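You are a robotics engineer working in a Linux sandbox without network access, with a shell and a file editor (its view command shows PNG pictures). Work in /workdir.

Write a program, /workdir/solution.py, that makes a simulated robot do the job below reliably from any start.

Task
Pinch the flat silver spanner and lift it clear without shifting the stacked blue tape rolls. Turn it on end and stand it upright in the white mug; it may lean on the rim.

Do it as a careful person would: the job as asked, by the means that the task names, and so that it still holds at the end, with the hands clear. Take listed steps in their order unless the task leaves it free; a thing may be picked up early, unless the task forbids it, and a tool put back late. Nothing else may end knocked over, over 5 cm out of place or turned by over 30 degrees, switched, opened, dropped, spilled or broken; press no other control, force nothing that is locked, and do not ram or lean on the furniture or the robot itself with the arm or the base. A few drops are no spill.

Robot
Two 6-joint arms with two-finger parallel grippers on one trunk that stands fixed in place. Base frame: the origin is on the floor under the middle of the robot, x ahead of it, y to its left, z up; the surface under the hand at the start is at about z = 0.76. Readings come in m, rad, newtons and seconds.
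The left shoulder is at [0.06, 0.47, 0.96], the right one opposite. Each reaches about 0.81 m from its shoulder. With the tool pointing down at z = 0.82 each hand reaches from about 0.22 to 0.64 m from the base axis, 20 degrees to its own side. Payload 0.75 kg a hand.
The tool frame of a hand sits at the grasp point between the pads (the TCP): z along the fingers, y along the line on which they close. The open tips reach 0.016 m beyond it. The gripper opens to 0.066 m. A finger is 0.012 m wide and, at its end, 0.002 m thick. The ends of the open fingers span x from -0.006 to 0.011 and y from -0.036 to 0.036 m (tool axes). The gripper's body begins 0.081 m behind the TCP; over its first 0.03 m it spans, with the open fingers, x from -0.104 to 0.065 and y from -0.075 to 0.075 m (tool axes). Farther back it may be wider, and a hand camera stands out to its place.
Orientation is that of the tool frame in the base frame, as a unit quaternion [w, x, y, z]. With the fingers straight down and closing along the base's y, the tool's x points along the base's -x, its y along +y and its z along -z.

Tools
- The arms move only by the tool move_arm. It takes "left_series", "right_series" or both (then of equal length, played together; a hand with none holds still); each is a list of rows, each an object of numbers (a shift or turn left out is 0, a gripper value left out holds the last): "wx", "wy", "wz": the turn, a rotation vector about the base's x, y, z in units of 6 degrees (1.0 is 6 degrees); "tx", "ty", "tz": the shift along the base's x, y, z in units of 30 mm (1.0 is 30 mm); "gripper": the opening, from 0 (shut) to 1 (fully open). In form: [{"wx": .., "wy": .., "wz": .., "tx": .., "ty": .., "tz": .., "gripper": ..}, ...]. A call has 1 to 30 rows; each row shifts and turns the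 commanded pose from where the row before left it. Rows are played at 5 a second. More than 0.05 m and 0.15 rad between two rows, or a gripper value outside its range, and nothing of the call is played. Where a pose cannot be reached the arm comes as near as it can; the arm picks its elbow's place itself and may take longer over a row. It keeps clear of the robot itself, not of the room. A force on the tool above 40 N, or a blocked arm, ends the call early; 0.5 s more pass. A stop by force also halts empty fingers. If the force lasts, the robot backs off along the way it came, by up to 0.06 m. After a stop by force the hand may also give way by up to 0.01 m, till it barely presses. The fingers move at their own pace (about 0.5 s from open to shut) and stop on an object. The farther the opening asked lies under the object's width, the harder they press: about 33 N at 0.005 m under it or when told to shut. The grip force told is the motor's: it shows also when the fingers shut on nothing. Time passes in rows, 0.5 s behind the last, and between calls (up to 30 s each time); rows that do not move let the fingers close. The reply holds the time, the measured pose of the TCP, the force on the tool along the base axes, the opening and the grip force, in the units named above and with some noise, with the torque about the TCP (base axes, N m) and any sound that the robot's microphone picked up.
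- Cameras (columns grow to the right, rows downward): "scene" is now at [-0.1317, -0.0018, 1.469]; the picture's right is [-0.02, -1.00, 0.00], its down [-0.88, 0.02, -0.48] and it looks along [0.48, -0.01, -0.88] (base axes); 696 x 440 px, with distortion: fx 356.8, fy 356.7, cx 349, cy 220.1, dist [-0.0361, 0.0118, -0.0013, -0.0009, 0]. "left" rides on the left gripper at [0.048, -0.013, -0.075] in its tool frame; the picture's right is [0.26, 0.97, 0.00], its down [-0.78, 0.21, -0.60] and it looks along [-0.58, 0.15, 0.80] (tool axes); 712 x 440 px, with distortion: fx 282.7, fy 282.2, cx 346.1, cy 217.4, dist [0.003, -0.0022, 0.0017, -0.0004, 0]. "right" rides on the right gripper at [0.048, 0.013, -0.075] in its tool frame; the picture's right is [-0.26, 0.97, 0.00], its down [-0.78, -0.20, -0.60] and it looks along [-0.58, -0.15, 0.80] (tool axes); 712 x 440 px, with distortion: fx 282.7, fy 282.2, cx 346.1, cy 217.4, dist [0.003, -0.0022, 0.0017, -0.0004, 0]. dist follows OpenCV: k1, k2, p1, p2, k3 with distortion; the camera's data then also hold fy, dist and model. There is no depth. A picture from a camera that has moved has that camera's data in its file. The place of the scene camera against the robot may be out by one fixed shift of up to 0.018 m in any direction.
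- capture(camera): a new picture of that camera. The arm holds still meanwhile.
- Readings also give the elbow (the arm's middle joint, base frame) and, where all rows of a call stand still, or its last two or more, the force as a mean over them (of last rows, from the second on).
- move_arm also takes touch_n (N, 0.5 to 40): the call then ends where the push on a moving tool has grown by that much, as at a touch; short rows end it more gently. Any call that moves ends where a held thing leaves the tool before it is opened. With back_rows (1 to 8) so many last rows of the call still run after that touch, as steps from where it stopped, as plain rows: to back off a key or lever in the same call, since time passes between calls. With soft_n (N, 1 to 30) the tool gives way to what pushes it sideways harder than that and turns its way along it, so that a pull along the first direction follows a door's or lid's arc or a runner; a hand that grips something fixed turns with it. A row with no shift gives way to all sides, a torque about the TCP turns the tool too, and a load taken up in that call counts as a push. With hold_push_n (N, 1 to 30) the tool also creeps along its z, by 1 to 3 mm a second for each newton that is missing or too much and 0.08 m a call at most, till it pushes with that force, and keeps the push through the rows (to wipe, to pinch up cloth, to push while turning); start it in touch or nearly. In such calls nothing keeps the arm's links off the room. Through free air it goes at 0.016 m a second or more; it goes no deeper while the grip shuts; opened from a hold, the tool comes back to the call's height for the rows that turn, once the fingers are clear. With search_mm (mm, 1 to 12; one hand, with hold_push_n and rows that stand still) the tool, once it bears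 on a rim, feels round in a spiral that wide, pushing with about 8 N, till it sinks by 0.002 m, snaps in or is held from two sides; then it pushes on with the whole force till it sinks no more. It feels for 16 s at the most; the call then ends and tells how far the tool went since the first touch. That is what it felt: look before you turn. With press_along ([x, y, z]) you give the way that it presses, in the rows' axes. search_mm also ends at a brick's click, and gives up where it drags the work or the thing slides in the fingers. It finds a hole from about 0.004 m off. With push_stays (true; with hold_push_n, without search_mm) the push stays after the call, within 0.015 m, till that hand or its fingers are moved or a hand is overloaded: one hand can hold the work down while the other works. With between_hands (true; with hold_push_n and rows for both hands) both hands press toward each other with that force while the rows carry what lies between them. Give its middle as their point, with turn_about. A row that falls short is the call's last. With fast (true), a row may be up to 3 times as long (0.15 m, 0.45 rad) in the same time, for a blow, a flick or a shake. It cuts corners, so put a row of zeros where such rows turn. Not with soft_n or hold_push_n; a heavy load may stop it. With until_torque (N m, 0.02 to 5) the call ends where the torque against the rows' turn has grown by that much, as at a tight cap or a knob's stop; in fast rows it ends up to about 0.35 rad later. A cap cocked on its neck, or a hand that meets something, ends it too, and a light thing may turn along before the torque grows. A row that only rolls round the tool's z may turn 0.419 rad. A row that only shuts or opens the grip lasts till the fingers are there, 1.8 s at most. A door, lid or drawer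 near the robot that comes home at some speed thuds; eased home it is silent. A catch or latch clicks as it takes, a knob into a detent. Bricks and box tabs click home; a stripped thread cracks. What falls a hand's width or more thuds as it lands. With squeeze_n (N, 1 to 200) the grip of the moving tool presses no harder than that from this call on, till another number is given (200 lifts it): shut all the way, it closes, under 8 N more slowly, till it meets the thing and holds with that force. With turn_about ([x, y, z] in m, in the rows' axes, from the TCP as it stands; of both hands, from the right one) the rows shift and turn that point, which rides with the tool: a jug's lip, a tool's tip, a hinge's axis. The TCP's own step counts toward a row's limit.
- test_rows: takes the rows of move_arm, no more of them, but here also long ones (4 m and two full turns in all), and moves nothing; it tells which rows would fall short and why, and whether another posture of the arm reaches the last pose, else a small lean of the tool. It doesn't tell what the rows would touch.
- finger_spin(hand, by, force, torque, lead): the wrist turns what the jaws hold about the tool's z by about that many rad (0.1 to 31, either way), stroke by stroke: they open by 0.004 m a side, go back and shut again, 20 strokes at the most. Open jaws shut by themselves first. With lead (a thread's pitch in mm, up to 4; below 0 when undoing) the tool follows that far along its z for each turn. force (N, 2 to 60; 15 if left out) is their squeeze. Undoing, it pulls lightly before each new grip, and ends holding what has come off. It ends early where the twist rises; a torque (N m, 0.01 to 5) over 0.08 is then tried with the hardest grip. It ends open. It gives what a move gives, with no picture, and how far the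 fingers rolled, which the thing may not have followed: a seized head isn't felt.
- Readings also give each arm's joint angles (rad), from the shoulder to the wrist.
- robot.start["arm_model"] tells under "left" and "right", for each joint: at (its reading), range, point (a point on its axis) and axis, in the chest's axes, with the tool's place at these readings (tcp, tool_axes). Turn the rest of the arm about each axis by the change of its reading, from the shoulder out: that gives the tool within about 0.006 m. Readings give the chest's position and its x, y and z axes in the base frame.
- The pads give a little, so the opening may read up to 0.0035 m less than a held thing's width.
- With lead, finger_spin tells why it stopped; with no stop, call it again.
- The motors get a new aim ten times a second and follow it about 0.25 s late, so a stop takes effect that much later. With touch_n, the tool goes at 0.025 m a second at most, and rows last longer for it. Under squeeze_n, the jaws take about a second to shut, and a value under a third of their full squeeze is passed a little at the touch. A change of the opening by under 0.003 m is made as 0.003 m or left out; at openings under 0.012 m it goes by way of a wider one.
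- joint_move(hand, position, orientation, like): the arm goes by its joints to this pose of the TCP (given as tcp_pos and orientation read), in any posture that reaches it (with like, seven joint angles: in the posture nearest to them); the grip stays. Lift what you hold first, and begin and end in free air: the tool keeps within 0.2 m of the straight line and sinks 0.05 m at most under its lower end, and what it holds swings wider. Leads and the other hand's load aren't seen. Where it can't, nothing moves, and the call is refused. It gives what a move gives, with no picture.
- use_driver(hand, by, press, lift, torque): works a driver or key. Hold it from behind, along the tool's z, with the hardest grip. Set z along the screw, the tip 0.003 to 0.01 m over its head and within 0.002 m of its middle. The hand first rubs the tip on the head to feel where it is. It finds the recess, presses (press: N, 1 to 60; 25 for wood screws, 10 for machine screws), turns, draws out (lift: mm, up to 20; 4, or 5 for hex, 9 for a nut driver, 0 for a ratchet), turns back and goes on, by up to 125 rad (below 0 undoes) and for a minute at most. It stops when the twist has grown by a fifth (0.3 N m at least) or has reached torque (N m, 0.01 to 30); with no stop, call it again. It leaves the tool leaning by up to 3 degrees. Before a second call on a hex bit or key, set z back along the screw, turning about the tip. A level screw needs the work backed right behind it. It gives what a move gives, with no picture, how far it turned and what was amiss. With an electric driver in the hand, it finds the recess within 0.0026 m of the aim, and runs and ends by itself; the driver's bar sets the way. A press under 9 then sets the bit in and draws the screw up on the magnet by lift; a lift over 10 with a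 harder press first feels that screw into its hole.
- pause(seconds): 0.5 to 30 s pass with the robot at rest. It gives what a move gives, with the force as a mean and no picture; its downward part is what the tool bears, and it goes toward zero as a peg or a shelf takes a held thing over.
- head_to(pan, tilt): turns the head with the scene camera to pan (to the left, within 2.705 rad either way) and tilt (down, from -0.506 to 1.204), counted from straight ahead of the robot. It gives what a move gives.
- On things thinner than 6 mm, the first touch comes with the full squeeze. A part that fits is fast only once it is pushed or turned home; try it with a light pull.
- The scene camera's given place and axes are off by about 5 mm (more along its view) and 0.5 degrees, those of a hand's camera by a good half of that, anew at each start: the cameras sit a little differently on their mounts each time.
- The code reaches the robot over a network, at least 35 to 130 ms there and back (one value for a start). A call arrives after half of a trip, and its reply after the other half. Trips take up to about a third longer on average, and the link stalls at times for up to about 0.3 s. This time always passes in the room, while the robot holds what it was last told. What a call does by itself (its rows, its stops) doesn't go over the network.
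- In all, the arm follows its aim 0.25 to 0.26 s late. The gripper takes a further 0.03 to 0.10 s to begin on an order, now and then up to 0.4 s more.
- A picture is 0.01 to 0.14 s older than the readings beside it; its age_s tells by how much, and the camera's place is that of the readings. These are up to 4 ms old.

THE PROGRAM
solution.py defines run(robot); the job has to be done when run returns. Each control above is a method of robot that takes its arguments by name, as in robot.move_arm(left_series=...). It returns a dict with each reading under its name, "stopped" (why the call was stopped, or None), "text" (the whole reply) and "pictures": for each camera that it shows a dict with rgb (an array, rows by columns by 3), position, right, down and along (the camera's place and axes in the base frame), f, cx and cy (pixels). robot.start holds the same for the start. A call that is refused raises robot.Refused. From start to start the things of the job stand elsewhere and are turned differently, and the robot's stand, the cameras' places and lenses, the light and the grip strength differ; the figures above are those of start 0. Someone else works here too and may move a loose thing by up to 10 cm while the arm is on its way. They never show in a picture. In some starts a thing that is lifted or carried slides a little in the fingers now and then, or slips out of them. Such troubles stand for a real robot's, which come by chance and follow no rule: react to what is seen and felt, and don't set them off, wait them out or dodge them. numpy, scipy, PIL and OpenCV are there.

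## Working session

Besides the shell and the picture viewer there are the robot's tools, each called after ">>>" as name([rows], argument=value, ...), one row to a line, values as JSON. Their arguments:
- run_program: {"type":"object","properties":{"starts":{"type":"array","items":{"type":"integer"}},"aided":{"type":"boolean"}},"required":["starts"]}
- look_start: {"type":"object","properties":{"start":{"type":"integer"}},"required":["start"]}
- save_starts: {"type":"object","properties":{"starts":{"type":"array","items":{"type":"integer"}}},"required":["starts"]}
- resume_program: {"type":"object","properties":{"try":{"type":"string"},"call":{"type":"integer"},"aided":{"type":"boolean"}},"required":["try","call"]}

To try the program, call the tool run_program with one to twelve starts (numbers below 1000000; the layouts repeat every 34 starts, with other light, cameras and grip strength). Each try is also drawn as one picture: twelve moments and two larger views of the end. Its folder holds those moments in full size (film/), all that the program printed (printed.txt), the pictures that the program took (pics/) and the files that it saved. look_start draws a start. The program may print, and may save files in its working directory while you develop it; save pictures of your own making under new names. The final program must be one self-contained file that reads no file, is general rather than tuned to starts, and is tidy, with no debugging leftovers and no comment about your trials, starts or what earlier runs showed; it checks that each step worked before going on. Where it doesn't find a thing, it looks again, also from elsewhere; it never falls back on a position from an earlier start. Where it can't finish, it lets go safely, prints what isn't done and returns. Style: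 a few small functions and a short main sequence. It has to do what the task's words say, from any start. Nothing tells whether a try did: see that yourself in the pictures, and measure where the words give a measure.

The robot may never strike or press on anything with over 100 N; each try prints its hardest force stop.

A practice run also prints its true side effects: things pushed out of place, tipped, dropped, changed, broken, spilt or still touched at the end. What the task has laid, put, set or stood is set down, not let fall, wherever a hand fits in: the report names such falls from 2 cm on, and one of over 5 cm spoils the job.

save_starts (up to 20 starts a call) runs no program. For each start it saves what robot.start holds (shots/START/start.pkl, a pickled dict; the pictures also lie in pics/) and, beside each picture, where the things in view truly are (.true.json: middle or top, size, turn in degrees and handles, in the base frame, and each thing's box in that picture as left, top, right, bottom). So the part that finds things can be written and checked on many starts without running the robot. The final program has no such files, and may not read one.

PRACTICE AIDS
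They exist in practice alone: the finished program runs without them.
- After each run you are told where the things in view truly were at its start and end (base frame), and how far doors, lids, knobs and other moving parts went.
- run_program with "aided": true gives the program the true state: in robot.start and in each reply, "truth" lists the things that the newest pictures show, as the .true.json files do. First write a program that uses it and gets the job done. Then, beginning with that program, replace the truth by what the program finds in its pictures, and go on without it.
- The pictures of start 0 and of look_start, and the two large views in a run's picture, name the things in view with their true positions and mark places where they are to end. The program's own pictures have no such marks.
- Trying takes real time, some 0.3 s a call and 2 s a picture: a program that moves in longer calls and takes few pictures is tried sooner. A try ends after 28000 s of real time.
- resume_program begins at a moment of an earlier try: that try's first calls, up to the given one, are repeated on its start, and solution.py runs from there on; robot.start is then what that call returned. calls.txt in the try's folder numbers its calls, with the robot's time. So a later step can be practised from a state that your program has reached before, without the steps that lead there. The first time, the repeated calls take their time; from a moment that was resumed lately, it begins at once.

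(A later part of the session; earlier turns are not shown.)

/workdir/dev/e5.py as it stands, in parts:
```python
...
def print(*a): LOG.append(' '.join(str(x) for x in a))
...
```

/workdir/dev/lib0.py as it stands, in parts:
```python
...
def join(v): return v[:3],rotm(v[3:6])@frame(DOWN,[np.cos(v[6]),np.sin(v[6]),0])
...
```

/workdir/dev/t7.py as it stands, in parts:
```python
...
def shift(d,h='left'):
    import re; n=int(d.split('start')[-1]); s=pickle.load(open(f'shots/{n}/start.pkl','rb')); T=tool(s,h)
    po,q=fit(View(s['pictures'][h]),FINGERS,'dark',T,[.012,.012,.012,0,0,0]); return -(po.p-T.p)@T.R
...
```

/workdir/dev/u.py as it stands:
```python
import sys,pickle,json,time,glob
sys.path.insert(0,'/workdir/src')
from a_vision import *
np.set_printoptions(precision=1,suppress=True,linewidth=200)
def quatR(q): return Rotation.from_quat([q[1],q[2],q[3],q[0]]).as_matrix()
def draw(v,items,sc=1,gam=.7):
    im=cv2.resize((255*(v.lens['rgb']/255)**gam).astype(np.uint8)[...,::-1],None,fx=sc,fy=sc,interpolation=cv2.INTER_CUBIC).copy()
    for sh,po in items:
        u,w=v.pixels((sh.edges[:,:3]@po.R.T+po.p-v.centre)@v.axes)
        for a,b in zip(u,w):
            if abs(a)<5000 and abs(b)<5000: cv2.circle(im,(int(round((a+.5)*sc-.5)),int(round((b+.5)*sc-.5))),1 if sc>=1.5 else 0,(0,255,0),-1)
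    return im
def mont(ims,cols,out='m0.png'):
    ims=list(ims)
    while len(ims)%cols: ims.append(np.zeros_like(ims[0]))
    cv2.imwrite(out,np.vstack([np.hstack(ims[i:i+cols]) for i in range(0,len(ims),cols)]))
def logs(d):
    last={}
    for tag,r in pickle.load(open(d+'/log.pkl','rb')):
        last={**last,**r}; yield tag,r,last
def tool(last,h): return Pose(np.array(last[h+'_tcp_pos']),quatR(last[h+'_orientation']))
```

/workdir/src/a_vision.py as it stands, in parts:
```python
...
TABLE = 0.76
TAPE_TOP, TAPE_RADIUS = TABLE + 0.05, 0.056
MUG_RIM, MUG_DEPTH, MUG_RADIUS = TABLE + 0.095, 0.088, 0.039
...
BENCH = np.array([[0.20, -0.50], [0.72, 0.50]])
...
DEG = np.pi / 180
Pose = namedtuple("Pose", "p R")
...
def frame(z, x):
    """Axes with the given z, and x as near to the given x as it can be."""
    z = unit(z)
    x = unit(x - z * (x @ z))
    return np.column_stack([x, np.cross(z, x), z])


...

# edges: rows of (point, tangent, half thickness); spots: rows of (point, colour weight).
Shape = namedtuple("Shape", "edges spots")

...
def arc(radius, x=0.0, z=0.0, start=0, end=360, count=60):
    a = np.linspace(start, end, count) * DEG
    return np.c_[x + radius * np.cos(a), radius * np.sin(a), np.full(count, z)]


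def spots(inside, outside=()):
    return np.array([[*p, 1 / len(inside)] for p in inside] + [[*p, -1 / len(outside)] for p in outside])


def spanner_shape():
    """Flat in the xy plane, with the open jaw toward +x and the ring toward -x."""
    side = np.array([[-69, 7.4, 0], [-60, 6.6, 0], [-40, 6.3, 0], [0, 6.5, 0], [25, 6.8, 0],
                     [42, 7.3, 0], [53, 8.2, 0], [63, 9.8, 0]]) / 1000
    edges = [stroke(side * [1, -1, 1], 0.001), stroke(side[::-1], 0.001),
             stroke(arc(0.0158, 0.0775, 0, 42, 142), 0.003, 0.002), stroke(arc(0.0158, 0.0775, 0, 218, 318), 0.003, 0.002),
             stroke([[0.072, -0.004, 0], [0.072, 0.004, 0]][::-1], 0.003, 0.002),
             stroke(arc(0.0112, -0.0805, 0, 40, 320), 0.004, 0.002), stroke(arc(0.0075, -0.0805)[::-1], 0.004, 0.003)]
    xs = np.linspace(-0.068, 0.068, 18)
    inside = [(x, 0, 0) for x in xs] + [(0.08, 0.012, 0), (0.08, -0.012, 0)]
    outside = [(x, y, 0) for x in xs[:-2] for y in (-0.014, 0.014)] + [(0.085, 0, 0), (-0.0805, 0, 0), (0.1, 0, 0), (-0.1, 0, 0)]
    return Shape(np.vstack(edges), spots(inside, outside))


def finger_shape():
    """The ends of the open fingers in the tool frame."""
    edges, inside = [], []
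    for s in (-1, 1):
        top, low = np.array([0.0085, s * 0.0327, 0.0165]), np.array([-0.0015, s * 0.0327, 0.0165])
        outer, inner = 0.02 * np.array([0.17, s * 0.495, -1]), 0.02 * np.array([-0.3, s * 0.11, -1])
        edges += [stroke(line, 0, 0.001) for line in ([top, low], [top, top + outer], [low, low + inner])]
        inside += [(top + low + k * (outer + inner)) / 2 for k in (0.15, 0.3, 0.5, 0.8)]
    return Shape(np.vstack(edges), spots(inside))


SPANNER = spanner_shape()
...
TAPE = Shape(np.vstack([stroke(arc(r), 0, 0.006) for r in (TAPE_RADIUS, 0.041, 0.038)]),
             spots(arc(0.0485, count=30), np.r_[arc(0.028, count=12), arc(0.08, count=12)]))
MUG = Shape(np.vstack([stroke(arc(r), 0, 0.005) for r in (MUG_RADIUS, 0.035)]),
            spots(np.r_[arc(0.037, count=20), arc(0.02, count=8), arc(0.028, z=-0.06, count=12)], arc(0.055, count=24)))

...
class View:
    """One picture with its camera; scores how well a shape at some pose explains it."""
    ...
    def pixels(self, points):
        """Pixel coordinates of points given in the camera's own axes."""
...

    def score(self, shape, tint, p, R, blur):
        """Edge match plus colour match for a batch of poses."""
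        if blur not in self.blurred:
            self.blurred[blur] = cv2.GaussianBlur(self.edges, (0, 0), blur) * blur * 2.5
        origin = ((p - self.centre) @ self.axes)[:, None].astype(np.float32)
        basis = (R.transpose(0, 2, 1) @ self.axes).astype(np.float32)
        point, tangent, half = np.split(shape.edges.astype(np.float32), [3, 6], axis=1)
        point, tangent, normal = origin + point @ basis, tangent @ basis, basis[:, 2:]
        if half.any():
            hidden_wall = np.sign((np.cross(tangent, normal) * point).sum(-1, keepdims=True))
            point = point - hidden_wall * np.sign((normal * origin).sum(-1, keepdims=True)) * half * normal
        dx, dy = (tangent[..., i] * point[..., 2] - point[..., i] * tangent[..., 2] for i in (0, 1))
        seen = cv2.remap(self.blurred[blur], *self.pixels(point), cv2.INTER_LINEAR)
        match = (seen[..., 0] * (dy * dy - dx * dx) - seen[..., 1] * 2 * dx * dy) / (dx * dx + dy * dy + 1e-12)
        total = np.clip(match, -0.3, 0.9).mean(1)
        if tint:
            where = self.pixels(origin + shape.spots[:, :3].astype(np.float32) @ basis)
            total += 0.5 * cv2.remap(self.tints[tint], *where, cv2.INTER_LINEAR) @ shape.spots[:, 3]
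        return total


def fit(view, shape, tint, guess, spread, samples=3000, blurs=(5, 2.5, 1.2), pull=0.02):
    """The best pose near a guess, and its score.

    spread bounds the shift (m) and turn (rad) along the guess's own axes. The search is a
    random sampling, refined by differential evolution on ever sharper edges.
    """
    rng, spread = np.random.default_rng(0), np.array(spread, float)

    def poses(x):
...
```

View /workdir/m0.png

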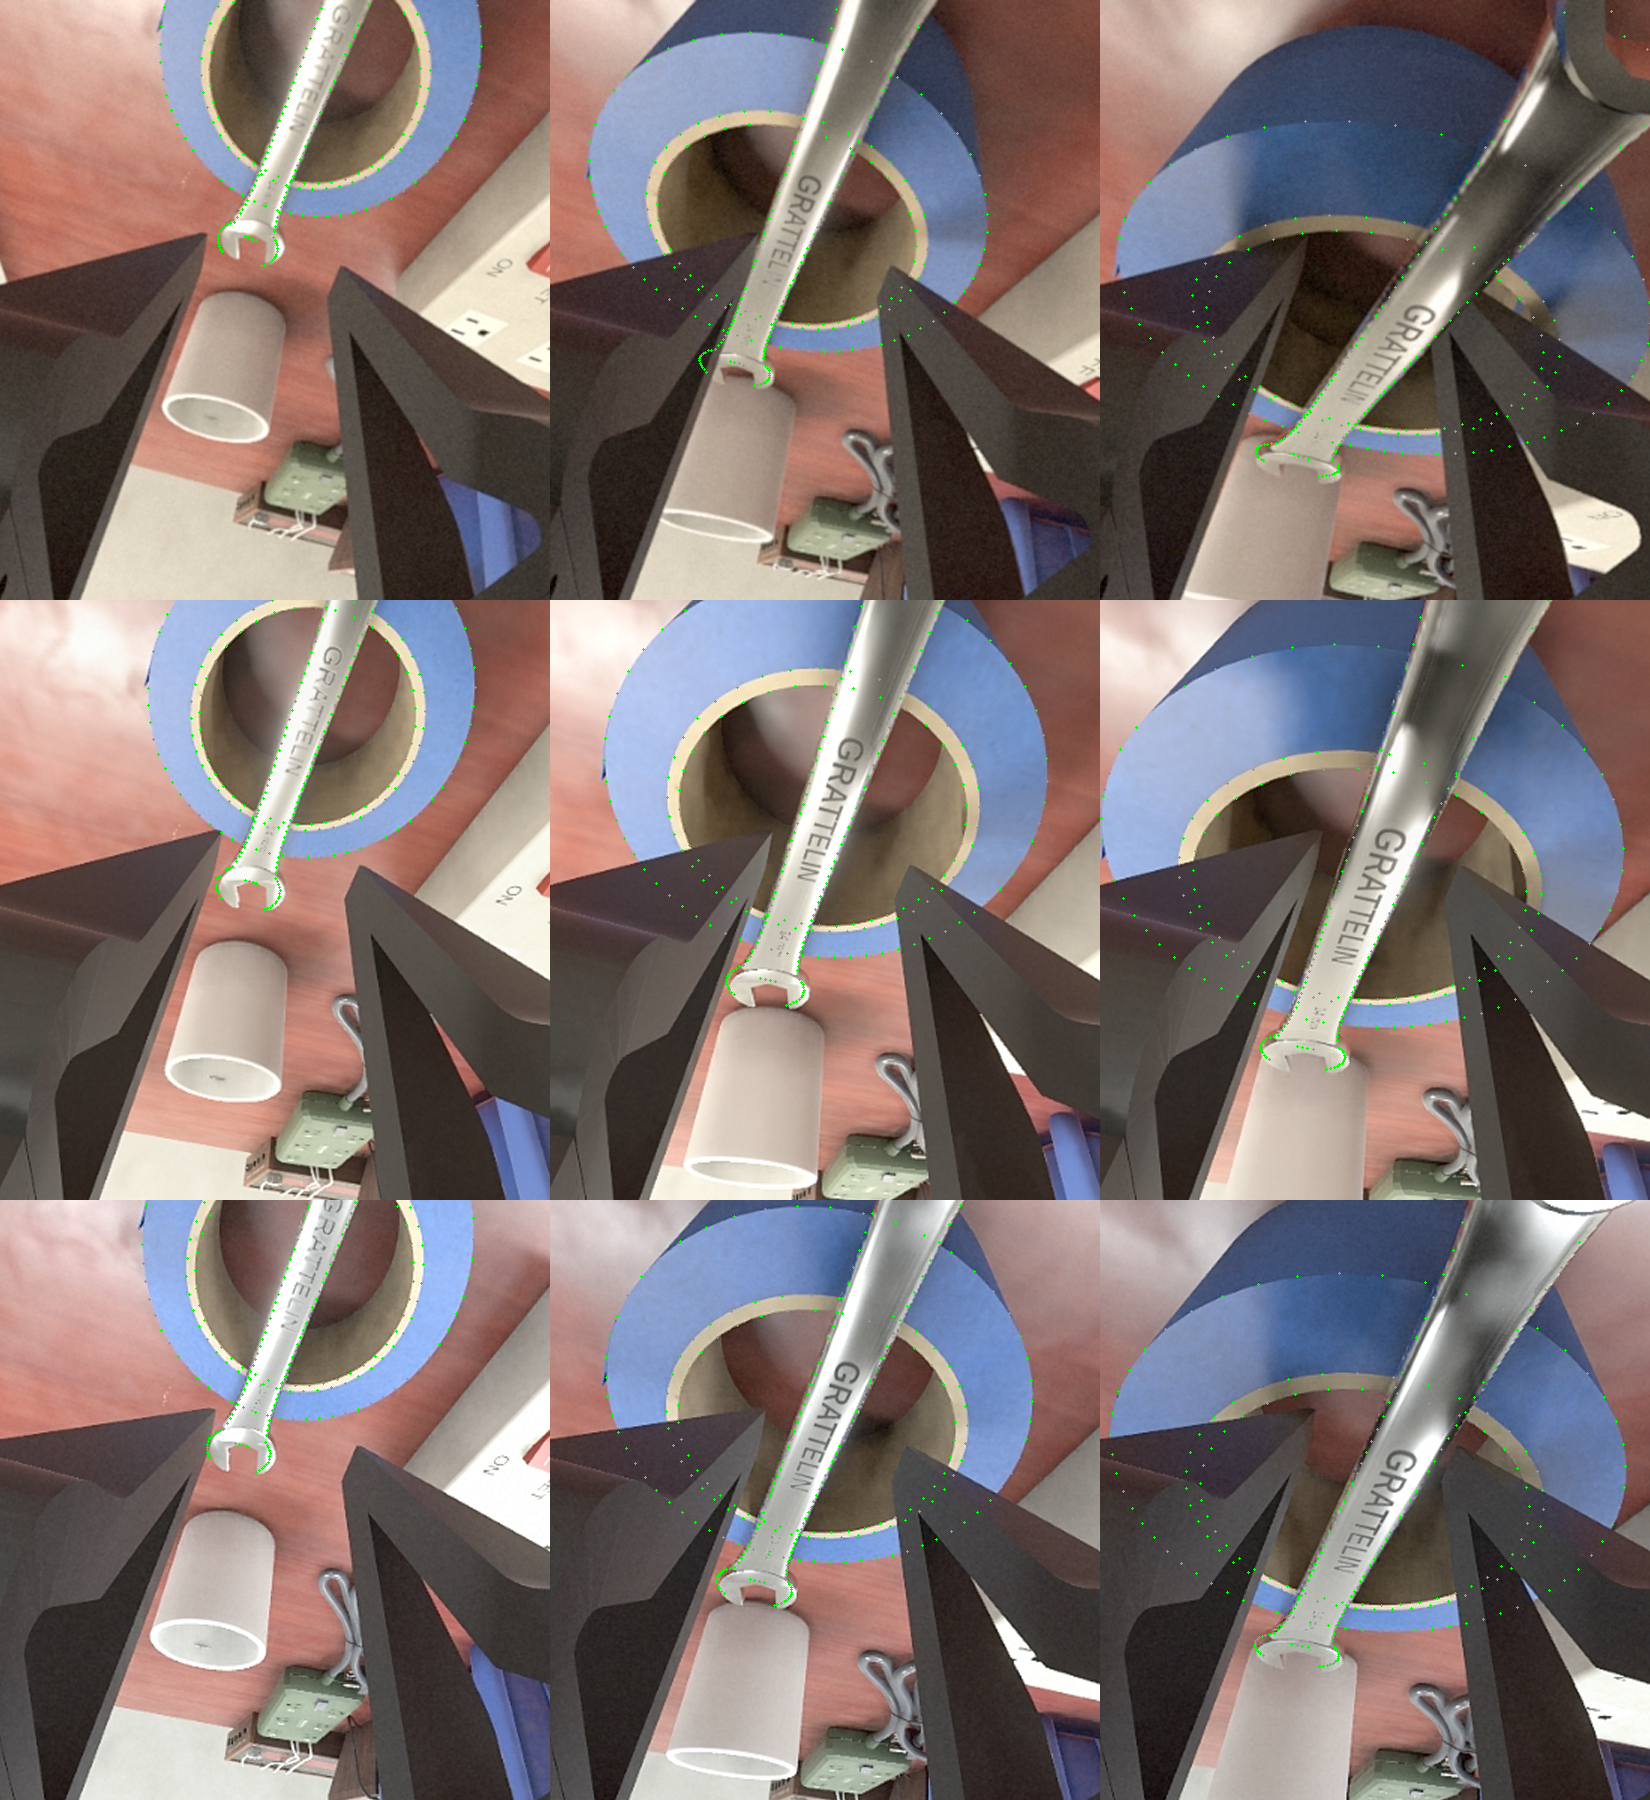

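```bash
cd /workdir; python3 - <<'E'
s=open('src/a_vision.py').read()
a=s.index('        seen = cv2.remap(self.blurred'); b=s.index('def fit(')
s=s[:a]+'''        seen, shown = self.sample(self.blurred[blur], point)
        match = (seen[..., 0] * (dy * dy - dx * dx) - seen[..., 1] * 2 * dx * dy) / (dx * dx + dy * dy + 1e-12)
        total = (np.clip(match, -0.3, 0.9) * shown).sum(1) / np.maximum(shown.sum(1), 0.5 * shown.shape[1])
        if tint:
            for sign, where in ((0.5, shape.inside), (-0.5, shape.outside)):
                seen, shown = self.sample(self.tints[tint], origin + np.float32(where) @ basis)
                total += sign * seen.sum(1) / np.maximum(shown.sum(1), 0.5 * shown.shape[1])
        return total


'''+s[b:]
a=s.index('    def score(')
s=s[:a]+'''    def sample(self, image, points):
        """The image's values at points in the camera's axes, and which points are in the picture."""
        u, v = self.pixels(points)
        shown = (u > 2) & (u < image.shape[1] - 3) & (v > 2) & (v < image.shape[0] - 3)
        return cv2.remap(image, u, v, cv2.INTER_LINEAR), shown

'''+s[a:]
s=s.replace('''# edges: rows of (point, tangent, half thickness); spots: rows of (point, colour weight).
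Shape = namedtuple("Shape", "edges spots")''','''# edges: rows of (point, tangent, half thickness); inside and outside: points on and beside the thing.
Shape = namedtuple("Shape", "edges inside outside")''')
a=s.index('def spots('); b=s.index('def spanner_shape')
s=s[:a]+s[b:]
s=s.replace('Shape(np.vstack(edges), spots(inside, outside))','Shape(np.vstack(edges), inside, outside)').replace('Shape(np.vstack(edges), spots(inside))','Shape(np.vstack(edges), inside, [(0.003, s * 0.028, 0.0165) for s in (-1, 1)])')
s=s.replace('spots(arc(0.0485, count=30), np.r_[arc(0.028, count=12), arc(0.08, count=12)]))','arc(0.0485, count=30), np.r_[arc(0.028, count=12), arc(0.08, count=12)])')
s=s.replace('spots(np.r_[arc(0.037, count=20), arc(0.02, count=8), arc(0.028, z=-0.06, count=12)], arc(0.055, count=24)))','np.r_[arc(0.037, count=20), arc(0.02, count=8), arc(0.028, z=-0.06, count=12)], arc(0.055, count=24))')
open('src/a_vision.py','w').write(s)
E
cat > dev/t8.py <<'E'
from u import *
def scene(pic,th):
    v=View(pic); c=BENCH.mean(0); h=(BENCH[1]-BENCH[0])/2; t=time.time()
    tp,q1=fit(v,TAPE,'blue',Pose(np.r_[c,TAPE_TOP],np.eye(3)),[*h,0,0,0,0],8000,(2.5,1.2),0)
    m,q2=fit(v,MUG,'white',Pose(np.r_[c,MUG_RIM],np.eye(3)),[*h,0,0,0,0],12000,(2.5,1.2),0)
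    s,q3=fit(v,SPANNER,'grey',Pose(tp.p+[0,0,.002],np.eye(3)),[.04,.04,0,0,0,np.pi],12000,(2,1),0)
    t1=time.time()-t
    s2,q4=fit(v,SPANNER,'grey',Pose(np.r_[c,TABLE+.004],np.eye(3)),[*h,0,0,0,np.pi],100000,(2,1),0)
    g=lambda n:np.array([t['centre'] for t in th if n in t['name'] and 'centre' in t][0])
    try: sp=g('spanner'); mu=sp+[.02,-.22,0]
    except IndexError: return
    print('tape',((tp.p-sp)*1000)[:2].round(),round(q1,2),'mug',((m.p-mu)*1000)[:2].round(),round(q2,2),'sp',((s.p-sp)*1000)[:2].round(),round(np.arctan2(s.R[1,0],s.R[0,0])/DEG),round(q3,2),'glob',((s2.p-sp)*1000)[:2].round(),round(q4,2),round(t1,1),round(time.time()-t,1))
for d in sorted(glob.glob('runs/01[12]_*')):
    for tag,r,last in logs(d):
        if tag=='start' and 'scene' in r['pictures']: scene(r['pictures']['scene'],r['truth'])
for n in range(11,25):
    s=pickle.load(open(f'shots/{n}/start.pkl','rb')); scene(s['pictures']['scene'],json.load(open(f'shots/{n}/pics/000_scene.true.json'))['things'])
E
OMP_NUM_THREADS=1 python3 dev/t7.py 2>&1 | grep -o "free.*| in" | paste - - - ; OMP_NUM_THREADS=1 python3 dev/t8.py 2>&1 | tail -30
```

```text
free [-0.2  0.5  2.3] [4.  2.5 0.2] 0.98 | in	free [-0.1 -0.   0.6] [0.  3.5 0.2] 0.82 | in	free [ 0.4  1.8 -0.4] [-1.1  2.5 -0.3] 0.84 | in
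free [-0.5  5.1  5.1] [0.5 1.5 0. ] 0.98 | in	free [ 0.4 -0.6 -1.4] [ 0.3 -1.6  0.3] 0.94 | in	free [-0.  -0.  -0.1] [ 0.1 -1.7  0. ] 0.85 | in
free [-0.9 -6.5  3.2] [ 7.3 -1.2  0.8] 1.11 | in	free [-0.   1.2  2.4] [ 1.6  0.7 -0.2] 0.97 | in	free [0.1 3.  0.4] [-0.9  2.  -0.4] 0.93 | in
free [-0.4  0.6  4.1] [2.5 1.3 0.2] 1.05 | in	free [-0.2 -1.6  1.3] [ 2.  -0.5  0.4] 1.0 | in	free [ 0.6 -3.4 -2.8] [-0.8 -0.8  0.1] 1.0 | in
free [-0.2  5.2  5.1] [ 0.1 -0.3 -0. ] 1.03 | in	free [ 0.9 -9.2 -6.1] [-1.1 -1.9 -0.2] 0.99 | in	free [ 0.5 -0.5 -1.8] [-2.   1.4 -0.6] 0.93 | in
free [-0.7  3.8  7.5] [ 3.1 -3.1  0.2] 1.07 | in	free [-0.7  1.3  3.2] [ 2.5 -1.6  0.6] 0.99 | in	free [ 0.2 -0.1 -0.7] [-0.1 -1.  -0. ] 0.91 | in
tape [-1. 11.] 0.95 mug [-1.  9.] 1.16 sp [ 0. 13.] -91 0.82 glob [35. 28.] 0.75 0.4 1.9
tape [ 6. 15.] 0.97 mug [ 7. 13.] 1.04 sp [ 5. 16.] -90 0.84 glob [40. 33.] 0.8 0.4 1.9
tape [-12.   2.] 0.97 mug [-11.   3.] 1.07 sp [-12.   0.] -90 0.81 glob [22. 17.] 0.79 0.4 2.1
tape [-6.  6.] 0.94 mug [-3.  2.] 1.11 sp [-5.  7.] -90 0.79 glob [30. 19.] 0.72 0.4 2.0
tape [-11. -10.] 0.88 mug [-10.  -9.] 1.04 sp [-9. -9.] -91 0.75 glob [ 185. -372.] 0.59 0.4 1.8
tape [ 1. 14.] 1.11 mug [ 3. 15.] 1.09 sp [-0. 13.] -88 0.68 glob [35. 23.] 0.66 0.4 1.9
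tape [ 2. -2.] 0.94 mug [ 2. -4.] 1.09 sp [ 2. -1.] -90 0.84 glob [41. 11.] 0.79 0.4 2.0
tape [7. 4.] 0.94 mug [9. 6.] 1.13 sp [8. 5.] -90 0.89 glob [43. 13.] 0.87 0.4 2.0
tape [24. 15.] 1.06 mug [21. 10.] 1.09 sp [24. 13.] -90 0.76 glob [ 215. -327.] 0.64 0.4 2.0
tape [12.  4.] 0.93 mug [15.  2.] 1.11 sp [13.  5.] -90 0.75 glob [48. 20.] 0.67 0.4 2.0
tape [-3. -6.] 0.97 mug [-5. -4.] 1.08 sp [-3. -5.] -90 0.76 glob [35.  6.] 0.72 0.4 1.9
tape [-0.  6.] 0.97 mug [1. 6.] 1.13 sp [0. 6.] -91 0.77 glob [35. 15.] 0.72 0.4 2.0
tape [7. 7.] 0.94 mug [7. 8.] 0.87 sp [7. 8.] -89 0.84 glob [50. 21.] 0.78 0.4 1.9
tape [3. 1.] 0.93 mug [ 7. -1.] 1.11 sp [5. 3.] -90 0.79 glob [41. 13.] 0.74 0.4 2.0
tape [12.  5.] 0.85 mug [15.  0.] 1.06 sp [13.  7.] -90 0.69 glob [47. 17.] 0.64 0.4 1.9
tape [-5.  4.] 0.9 mug [-4.  5.] 1.1 sp [-5.  6.] -91 0.74 glob [31. 17.] 0.7 0.4 1.9
tape [19. -2.] 0.95 mug [16. -4.] 1.03 sp [19. -1.] -91 0.81 glob [59. 11.] 0.75 0.4 1.9
tape [18.  7.] 1.04 mug [20.  4.] 1.07 sp [18.  6.] -89 0.77 glob [53. 20.] 0.71 0.4 1.9
tape [-4. 11.] 0.95 mug [-1.  9.] 1.11 sp [-3. 11.] -90 0.76 glob [33. 23.] 0.7 0.4 2.0
tape [-6.  5.] 0.71 mug [-3.  6.] 1.04 sp [-5.  5.] -89 0.64 glob [ 214. -403.] 0.54 0.4 2.0
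tape [8. 0.] 0.89 mug [10.  3.] 1.09 sp [9. 1.] -90 0.7 glob [ 211. -354.] 0.6 0.4 2.0
tape [-3. 13.] 0.94 mug [-1. 12.] 1.1 sp [-2. 14.] -91 0.76 glob [ 188. -317.] 0.62 0.4 1.9
tape [18.  5.] 0.95 mug [17.  4.] 1.05 sp [18.  5.] -90 0.9 glob [54. 18.] 0.88 0.4 2.0
tape [16.  9.] 0.9 mug [19.  4.] 0.94 sp [17.  9.] -90 0.71 glob [53.  9.] 0.63 0.4 2.0
```

```bash
cd /workdir; cat > dev/t9.py <<'E'
from u import *
from t7 import shift
ims=[]
for d in sorted(glob.glob('runs/01[12]_*')):
    sh=shift(d); o=[]; H=None
    for tag,r,last in logs(d):
        if 'left' not in r['pictures'] or tag in('start','above','mid','open','end','regrip','',): continue
        T=tool(last,'left'); v=View(r['pictures']['left'],T.R@sh)
        if tag in('ring','low'):
            sp=np.array([t for t in last['truth'] if 'spanner' in t['name']][0]['centre'])
            tp,q=fit(v,TAPE,'blue',Pose(np.r_[sp[:2],.81],np.eye(3)),[.03,.03,.025,.14,.14,0],blurs=(8,4,2,1.2))
            s,q2=fit(v,SPANNER,'grey',Pose(tp.p+tp.R[:,2]*.0022,frame(tp.R[:,2],-Y)),[.02,.02,.001,.01,.01,.2])
            H=Pose((s.p-T.p)@T.R*[1,0,1],frame(s.R[:,2]@T.R*[1,0,1],s.R[:,0]@T.R*[1,0,1])); continue
        if last['left_grip_width']<.003 or tag in('hold','lift'): continue
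        if not o: t0=H.p+H.R[:,0]*.092; o.append(f'{t0*1000}')
        s,q=fit(v,SPANNER,None,Pose(T.p+T.R@H.p,T.R@H.R),[.015,.002,.012,.08,.6,.1],6000,pull=.04)
        t=(s.p+s.R[:,0]*.092-T.p)@T.R; e=((t-t0)*1000).round().astype(int)
        o.append(f'{tag}:{e[0]},{e[1]},{e[2]} q{q:.2f}')
        if tag in('in108','over3'): ims.append(draw(v,[(SPANNER,s)],1)[:400,230:480])
    print(d[5:],' '.join(o))
mont(ims,5)
E
OMP_NUM_THREADS=1 python3 dev/t9.py 2>&1 | tail -30
```

```text
011_start1 [-87.1  -0.   -0.3] shut:5,-2,-7 q0.48 lift2:5,-1,-10 q0.50 over:-9,0,-4 q0.50 over:-1,-1,-9 q0.52 over:0,-2,-10 q0.53 back:1,-1,-14 q0.53 down:1,-1,-20 q0.49
011_start2 [-91.8   0.   -4.4] shut:9,0,-5 q0.47 lift2:8,-1,-6 q0.49 over:2,0,0 q0.47 over:4,0,-2 q0.48 over:5,0,-3 q0.47 back:5,0,-3 q0.49 down:6,0,-5 q0.46
011_start3 [-97.8   0.   11.9] shut:-1,1,-1 q0.42 lift2:0,0,7 q0.48 over:5,-1,7 q0.42 over:2,-2,12 q0.50 over:6,-3,7 q0.55 back:11,-3,6 q0.48 down:1,1,14 q0.44
011_start4 [-88.9   0.   10.4] shut:5,0,-2 q0.53 lift2:4,-1,-2 q0.49 over:2,-2,-1 q0.54 over:-2,-2,-4 q0.55 over:3,-1,-1 q0.57 back:6,0,5 q0.54 down:4,0,6 q0.51
012_start10 [-102.8    0.    32.3] shut:2,3,-5 q0.50 lift2:0,3,-4 q0.47 over:0,4,6 q0.47 in148:-2,4,-2 q0.43 in108:1,-1,-8 q0.39 in67:-1,3,-3 q0.36 in30:3,0,-15 q0.39 in2:7,-2,-11 q0.45 floor:5,-2,-9 q0.42
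012_start5 [-97.5   0.   25. ] shut:0,-1,-2 q0.46 lift2:-3,0,-9 q0.22 over:-2,-2,-9 q0.20 in148:4,9,8 q0.16 in108:-4,-1,-8 q0.16 in67:0,9,9 q0.18 in30:-2,9,0 q0.16 in2:-5,-1,-9 q0.16 floor:-8,-3,-36 q0.18
012_start6 [-99.4   0.   29.1] shut:4,-4,-4 q0.46 lift2:7,-4,-8 q0.42 over:1,-2,7 q0.37 in148:3,-3,6 q0.32 in108:0,-3,7 q0.33 in67:4,-2,4 q0.35 in30:3,-2,6 q0.38 in2:2,-2,5 q0.39 floor:4,-3,1 q0.43
012_start7 [-101.8    0.    26. ] shut:0,-1,-1 q0.56 lift2:4,0,-4 q0.51 over:3,1,-2 q0.49 in148:6,1,-3 q0.43 in108:3,1,-3 q0.45 in67:3,1,-2 q0.46 in30:8,1,-6 q0.47 in2:7,2,-5 q0.51 floor:9,1,-9 q0.52
012_start8 [-100.2   -0.    30.1] shut:-1,0,-1 q0.49 lift2:0,1,-2 q0.51 over:3,0,-3 q0.40 in148:2,2,0 q0.34 in108:3,0,-3 q0.40 in67:2,0,-3 q0.40 in30:2,1,-2 q0.47 in2:2,1,-3 q0.49 floor:2,1,-7 q0.49
012_start9 [-104.    -0.    29.9] shut:-2,-2,-2 q0.55 lift2:-1,1,3 q0.21 over:-8,0,-25 q0.21 in148:-2,3,9 q0.21 in108:-3,2,-4 q0.21
```

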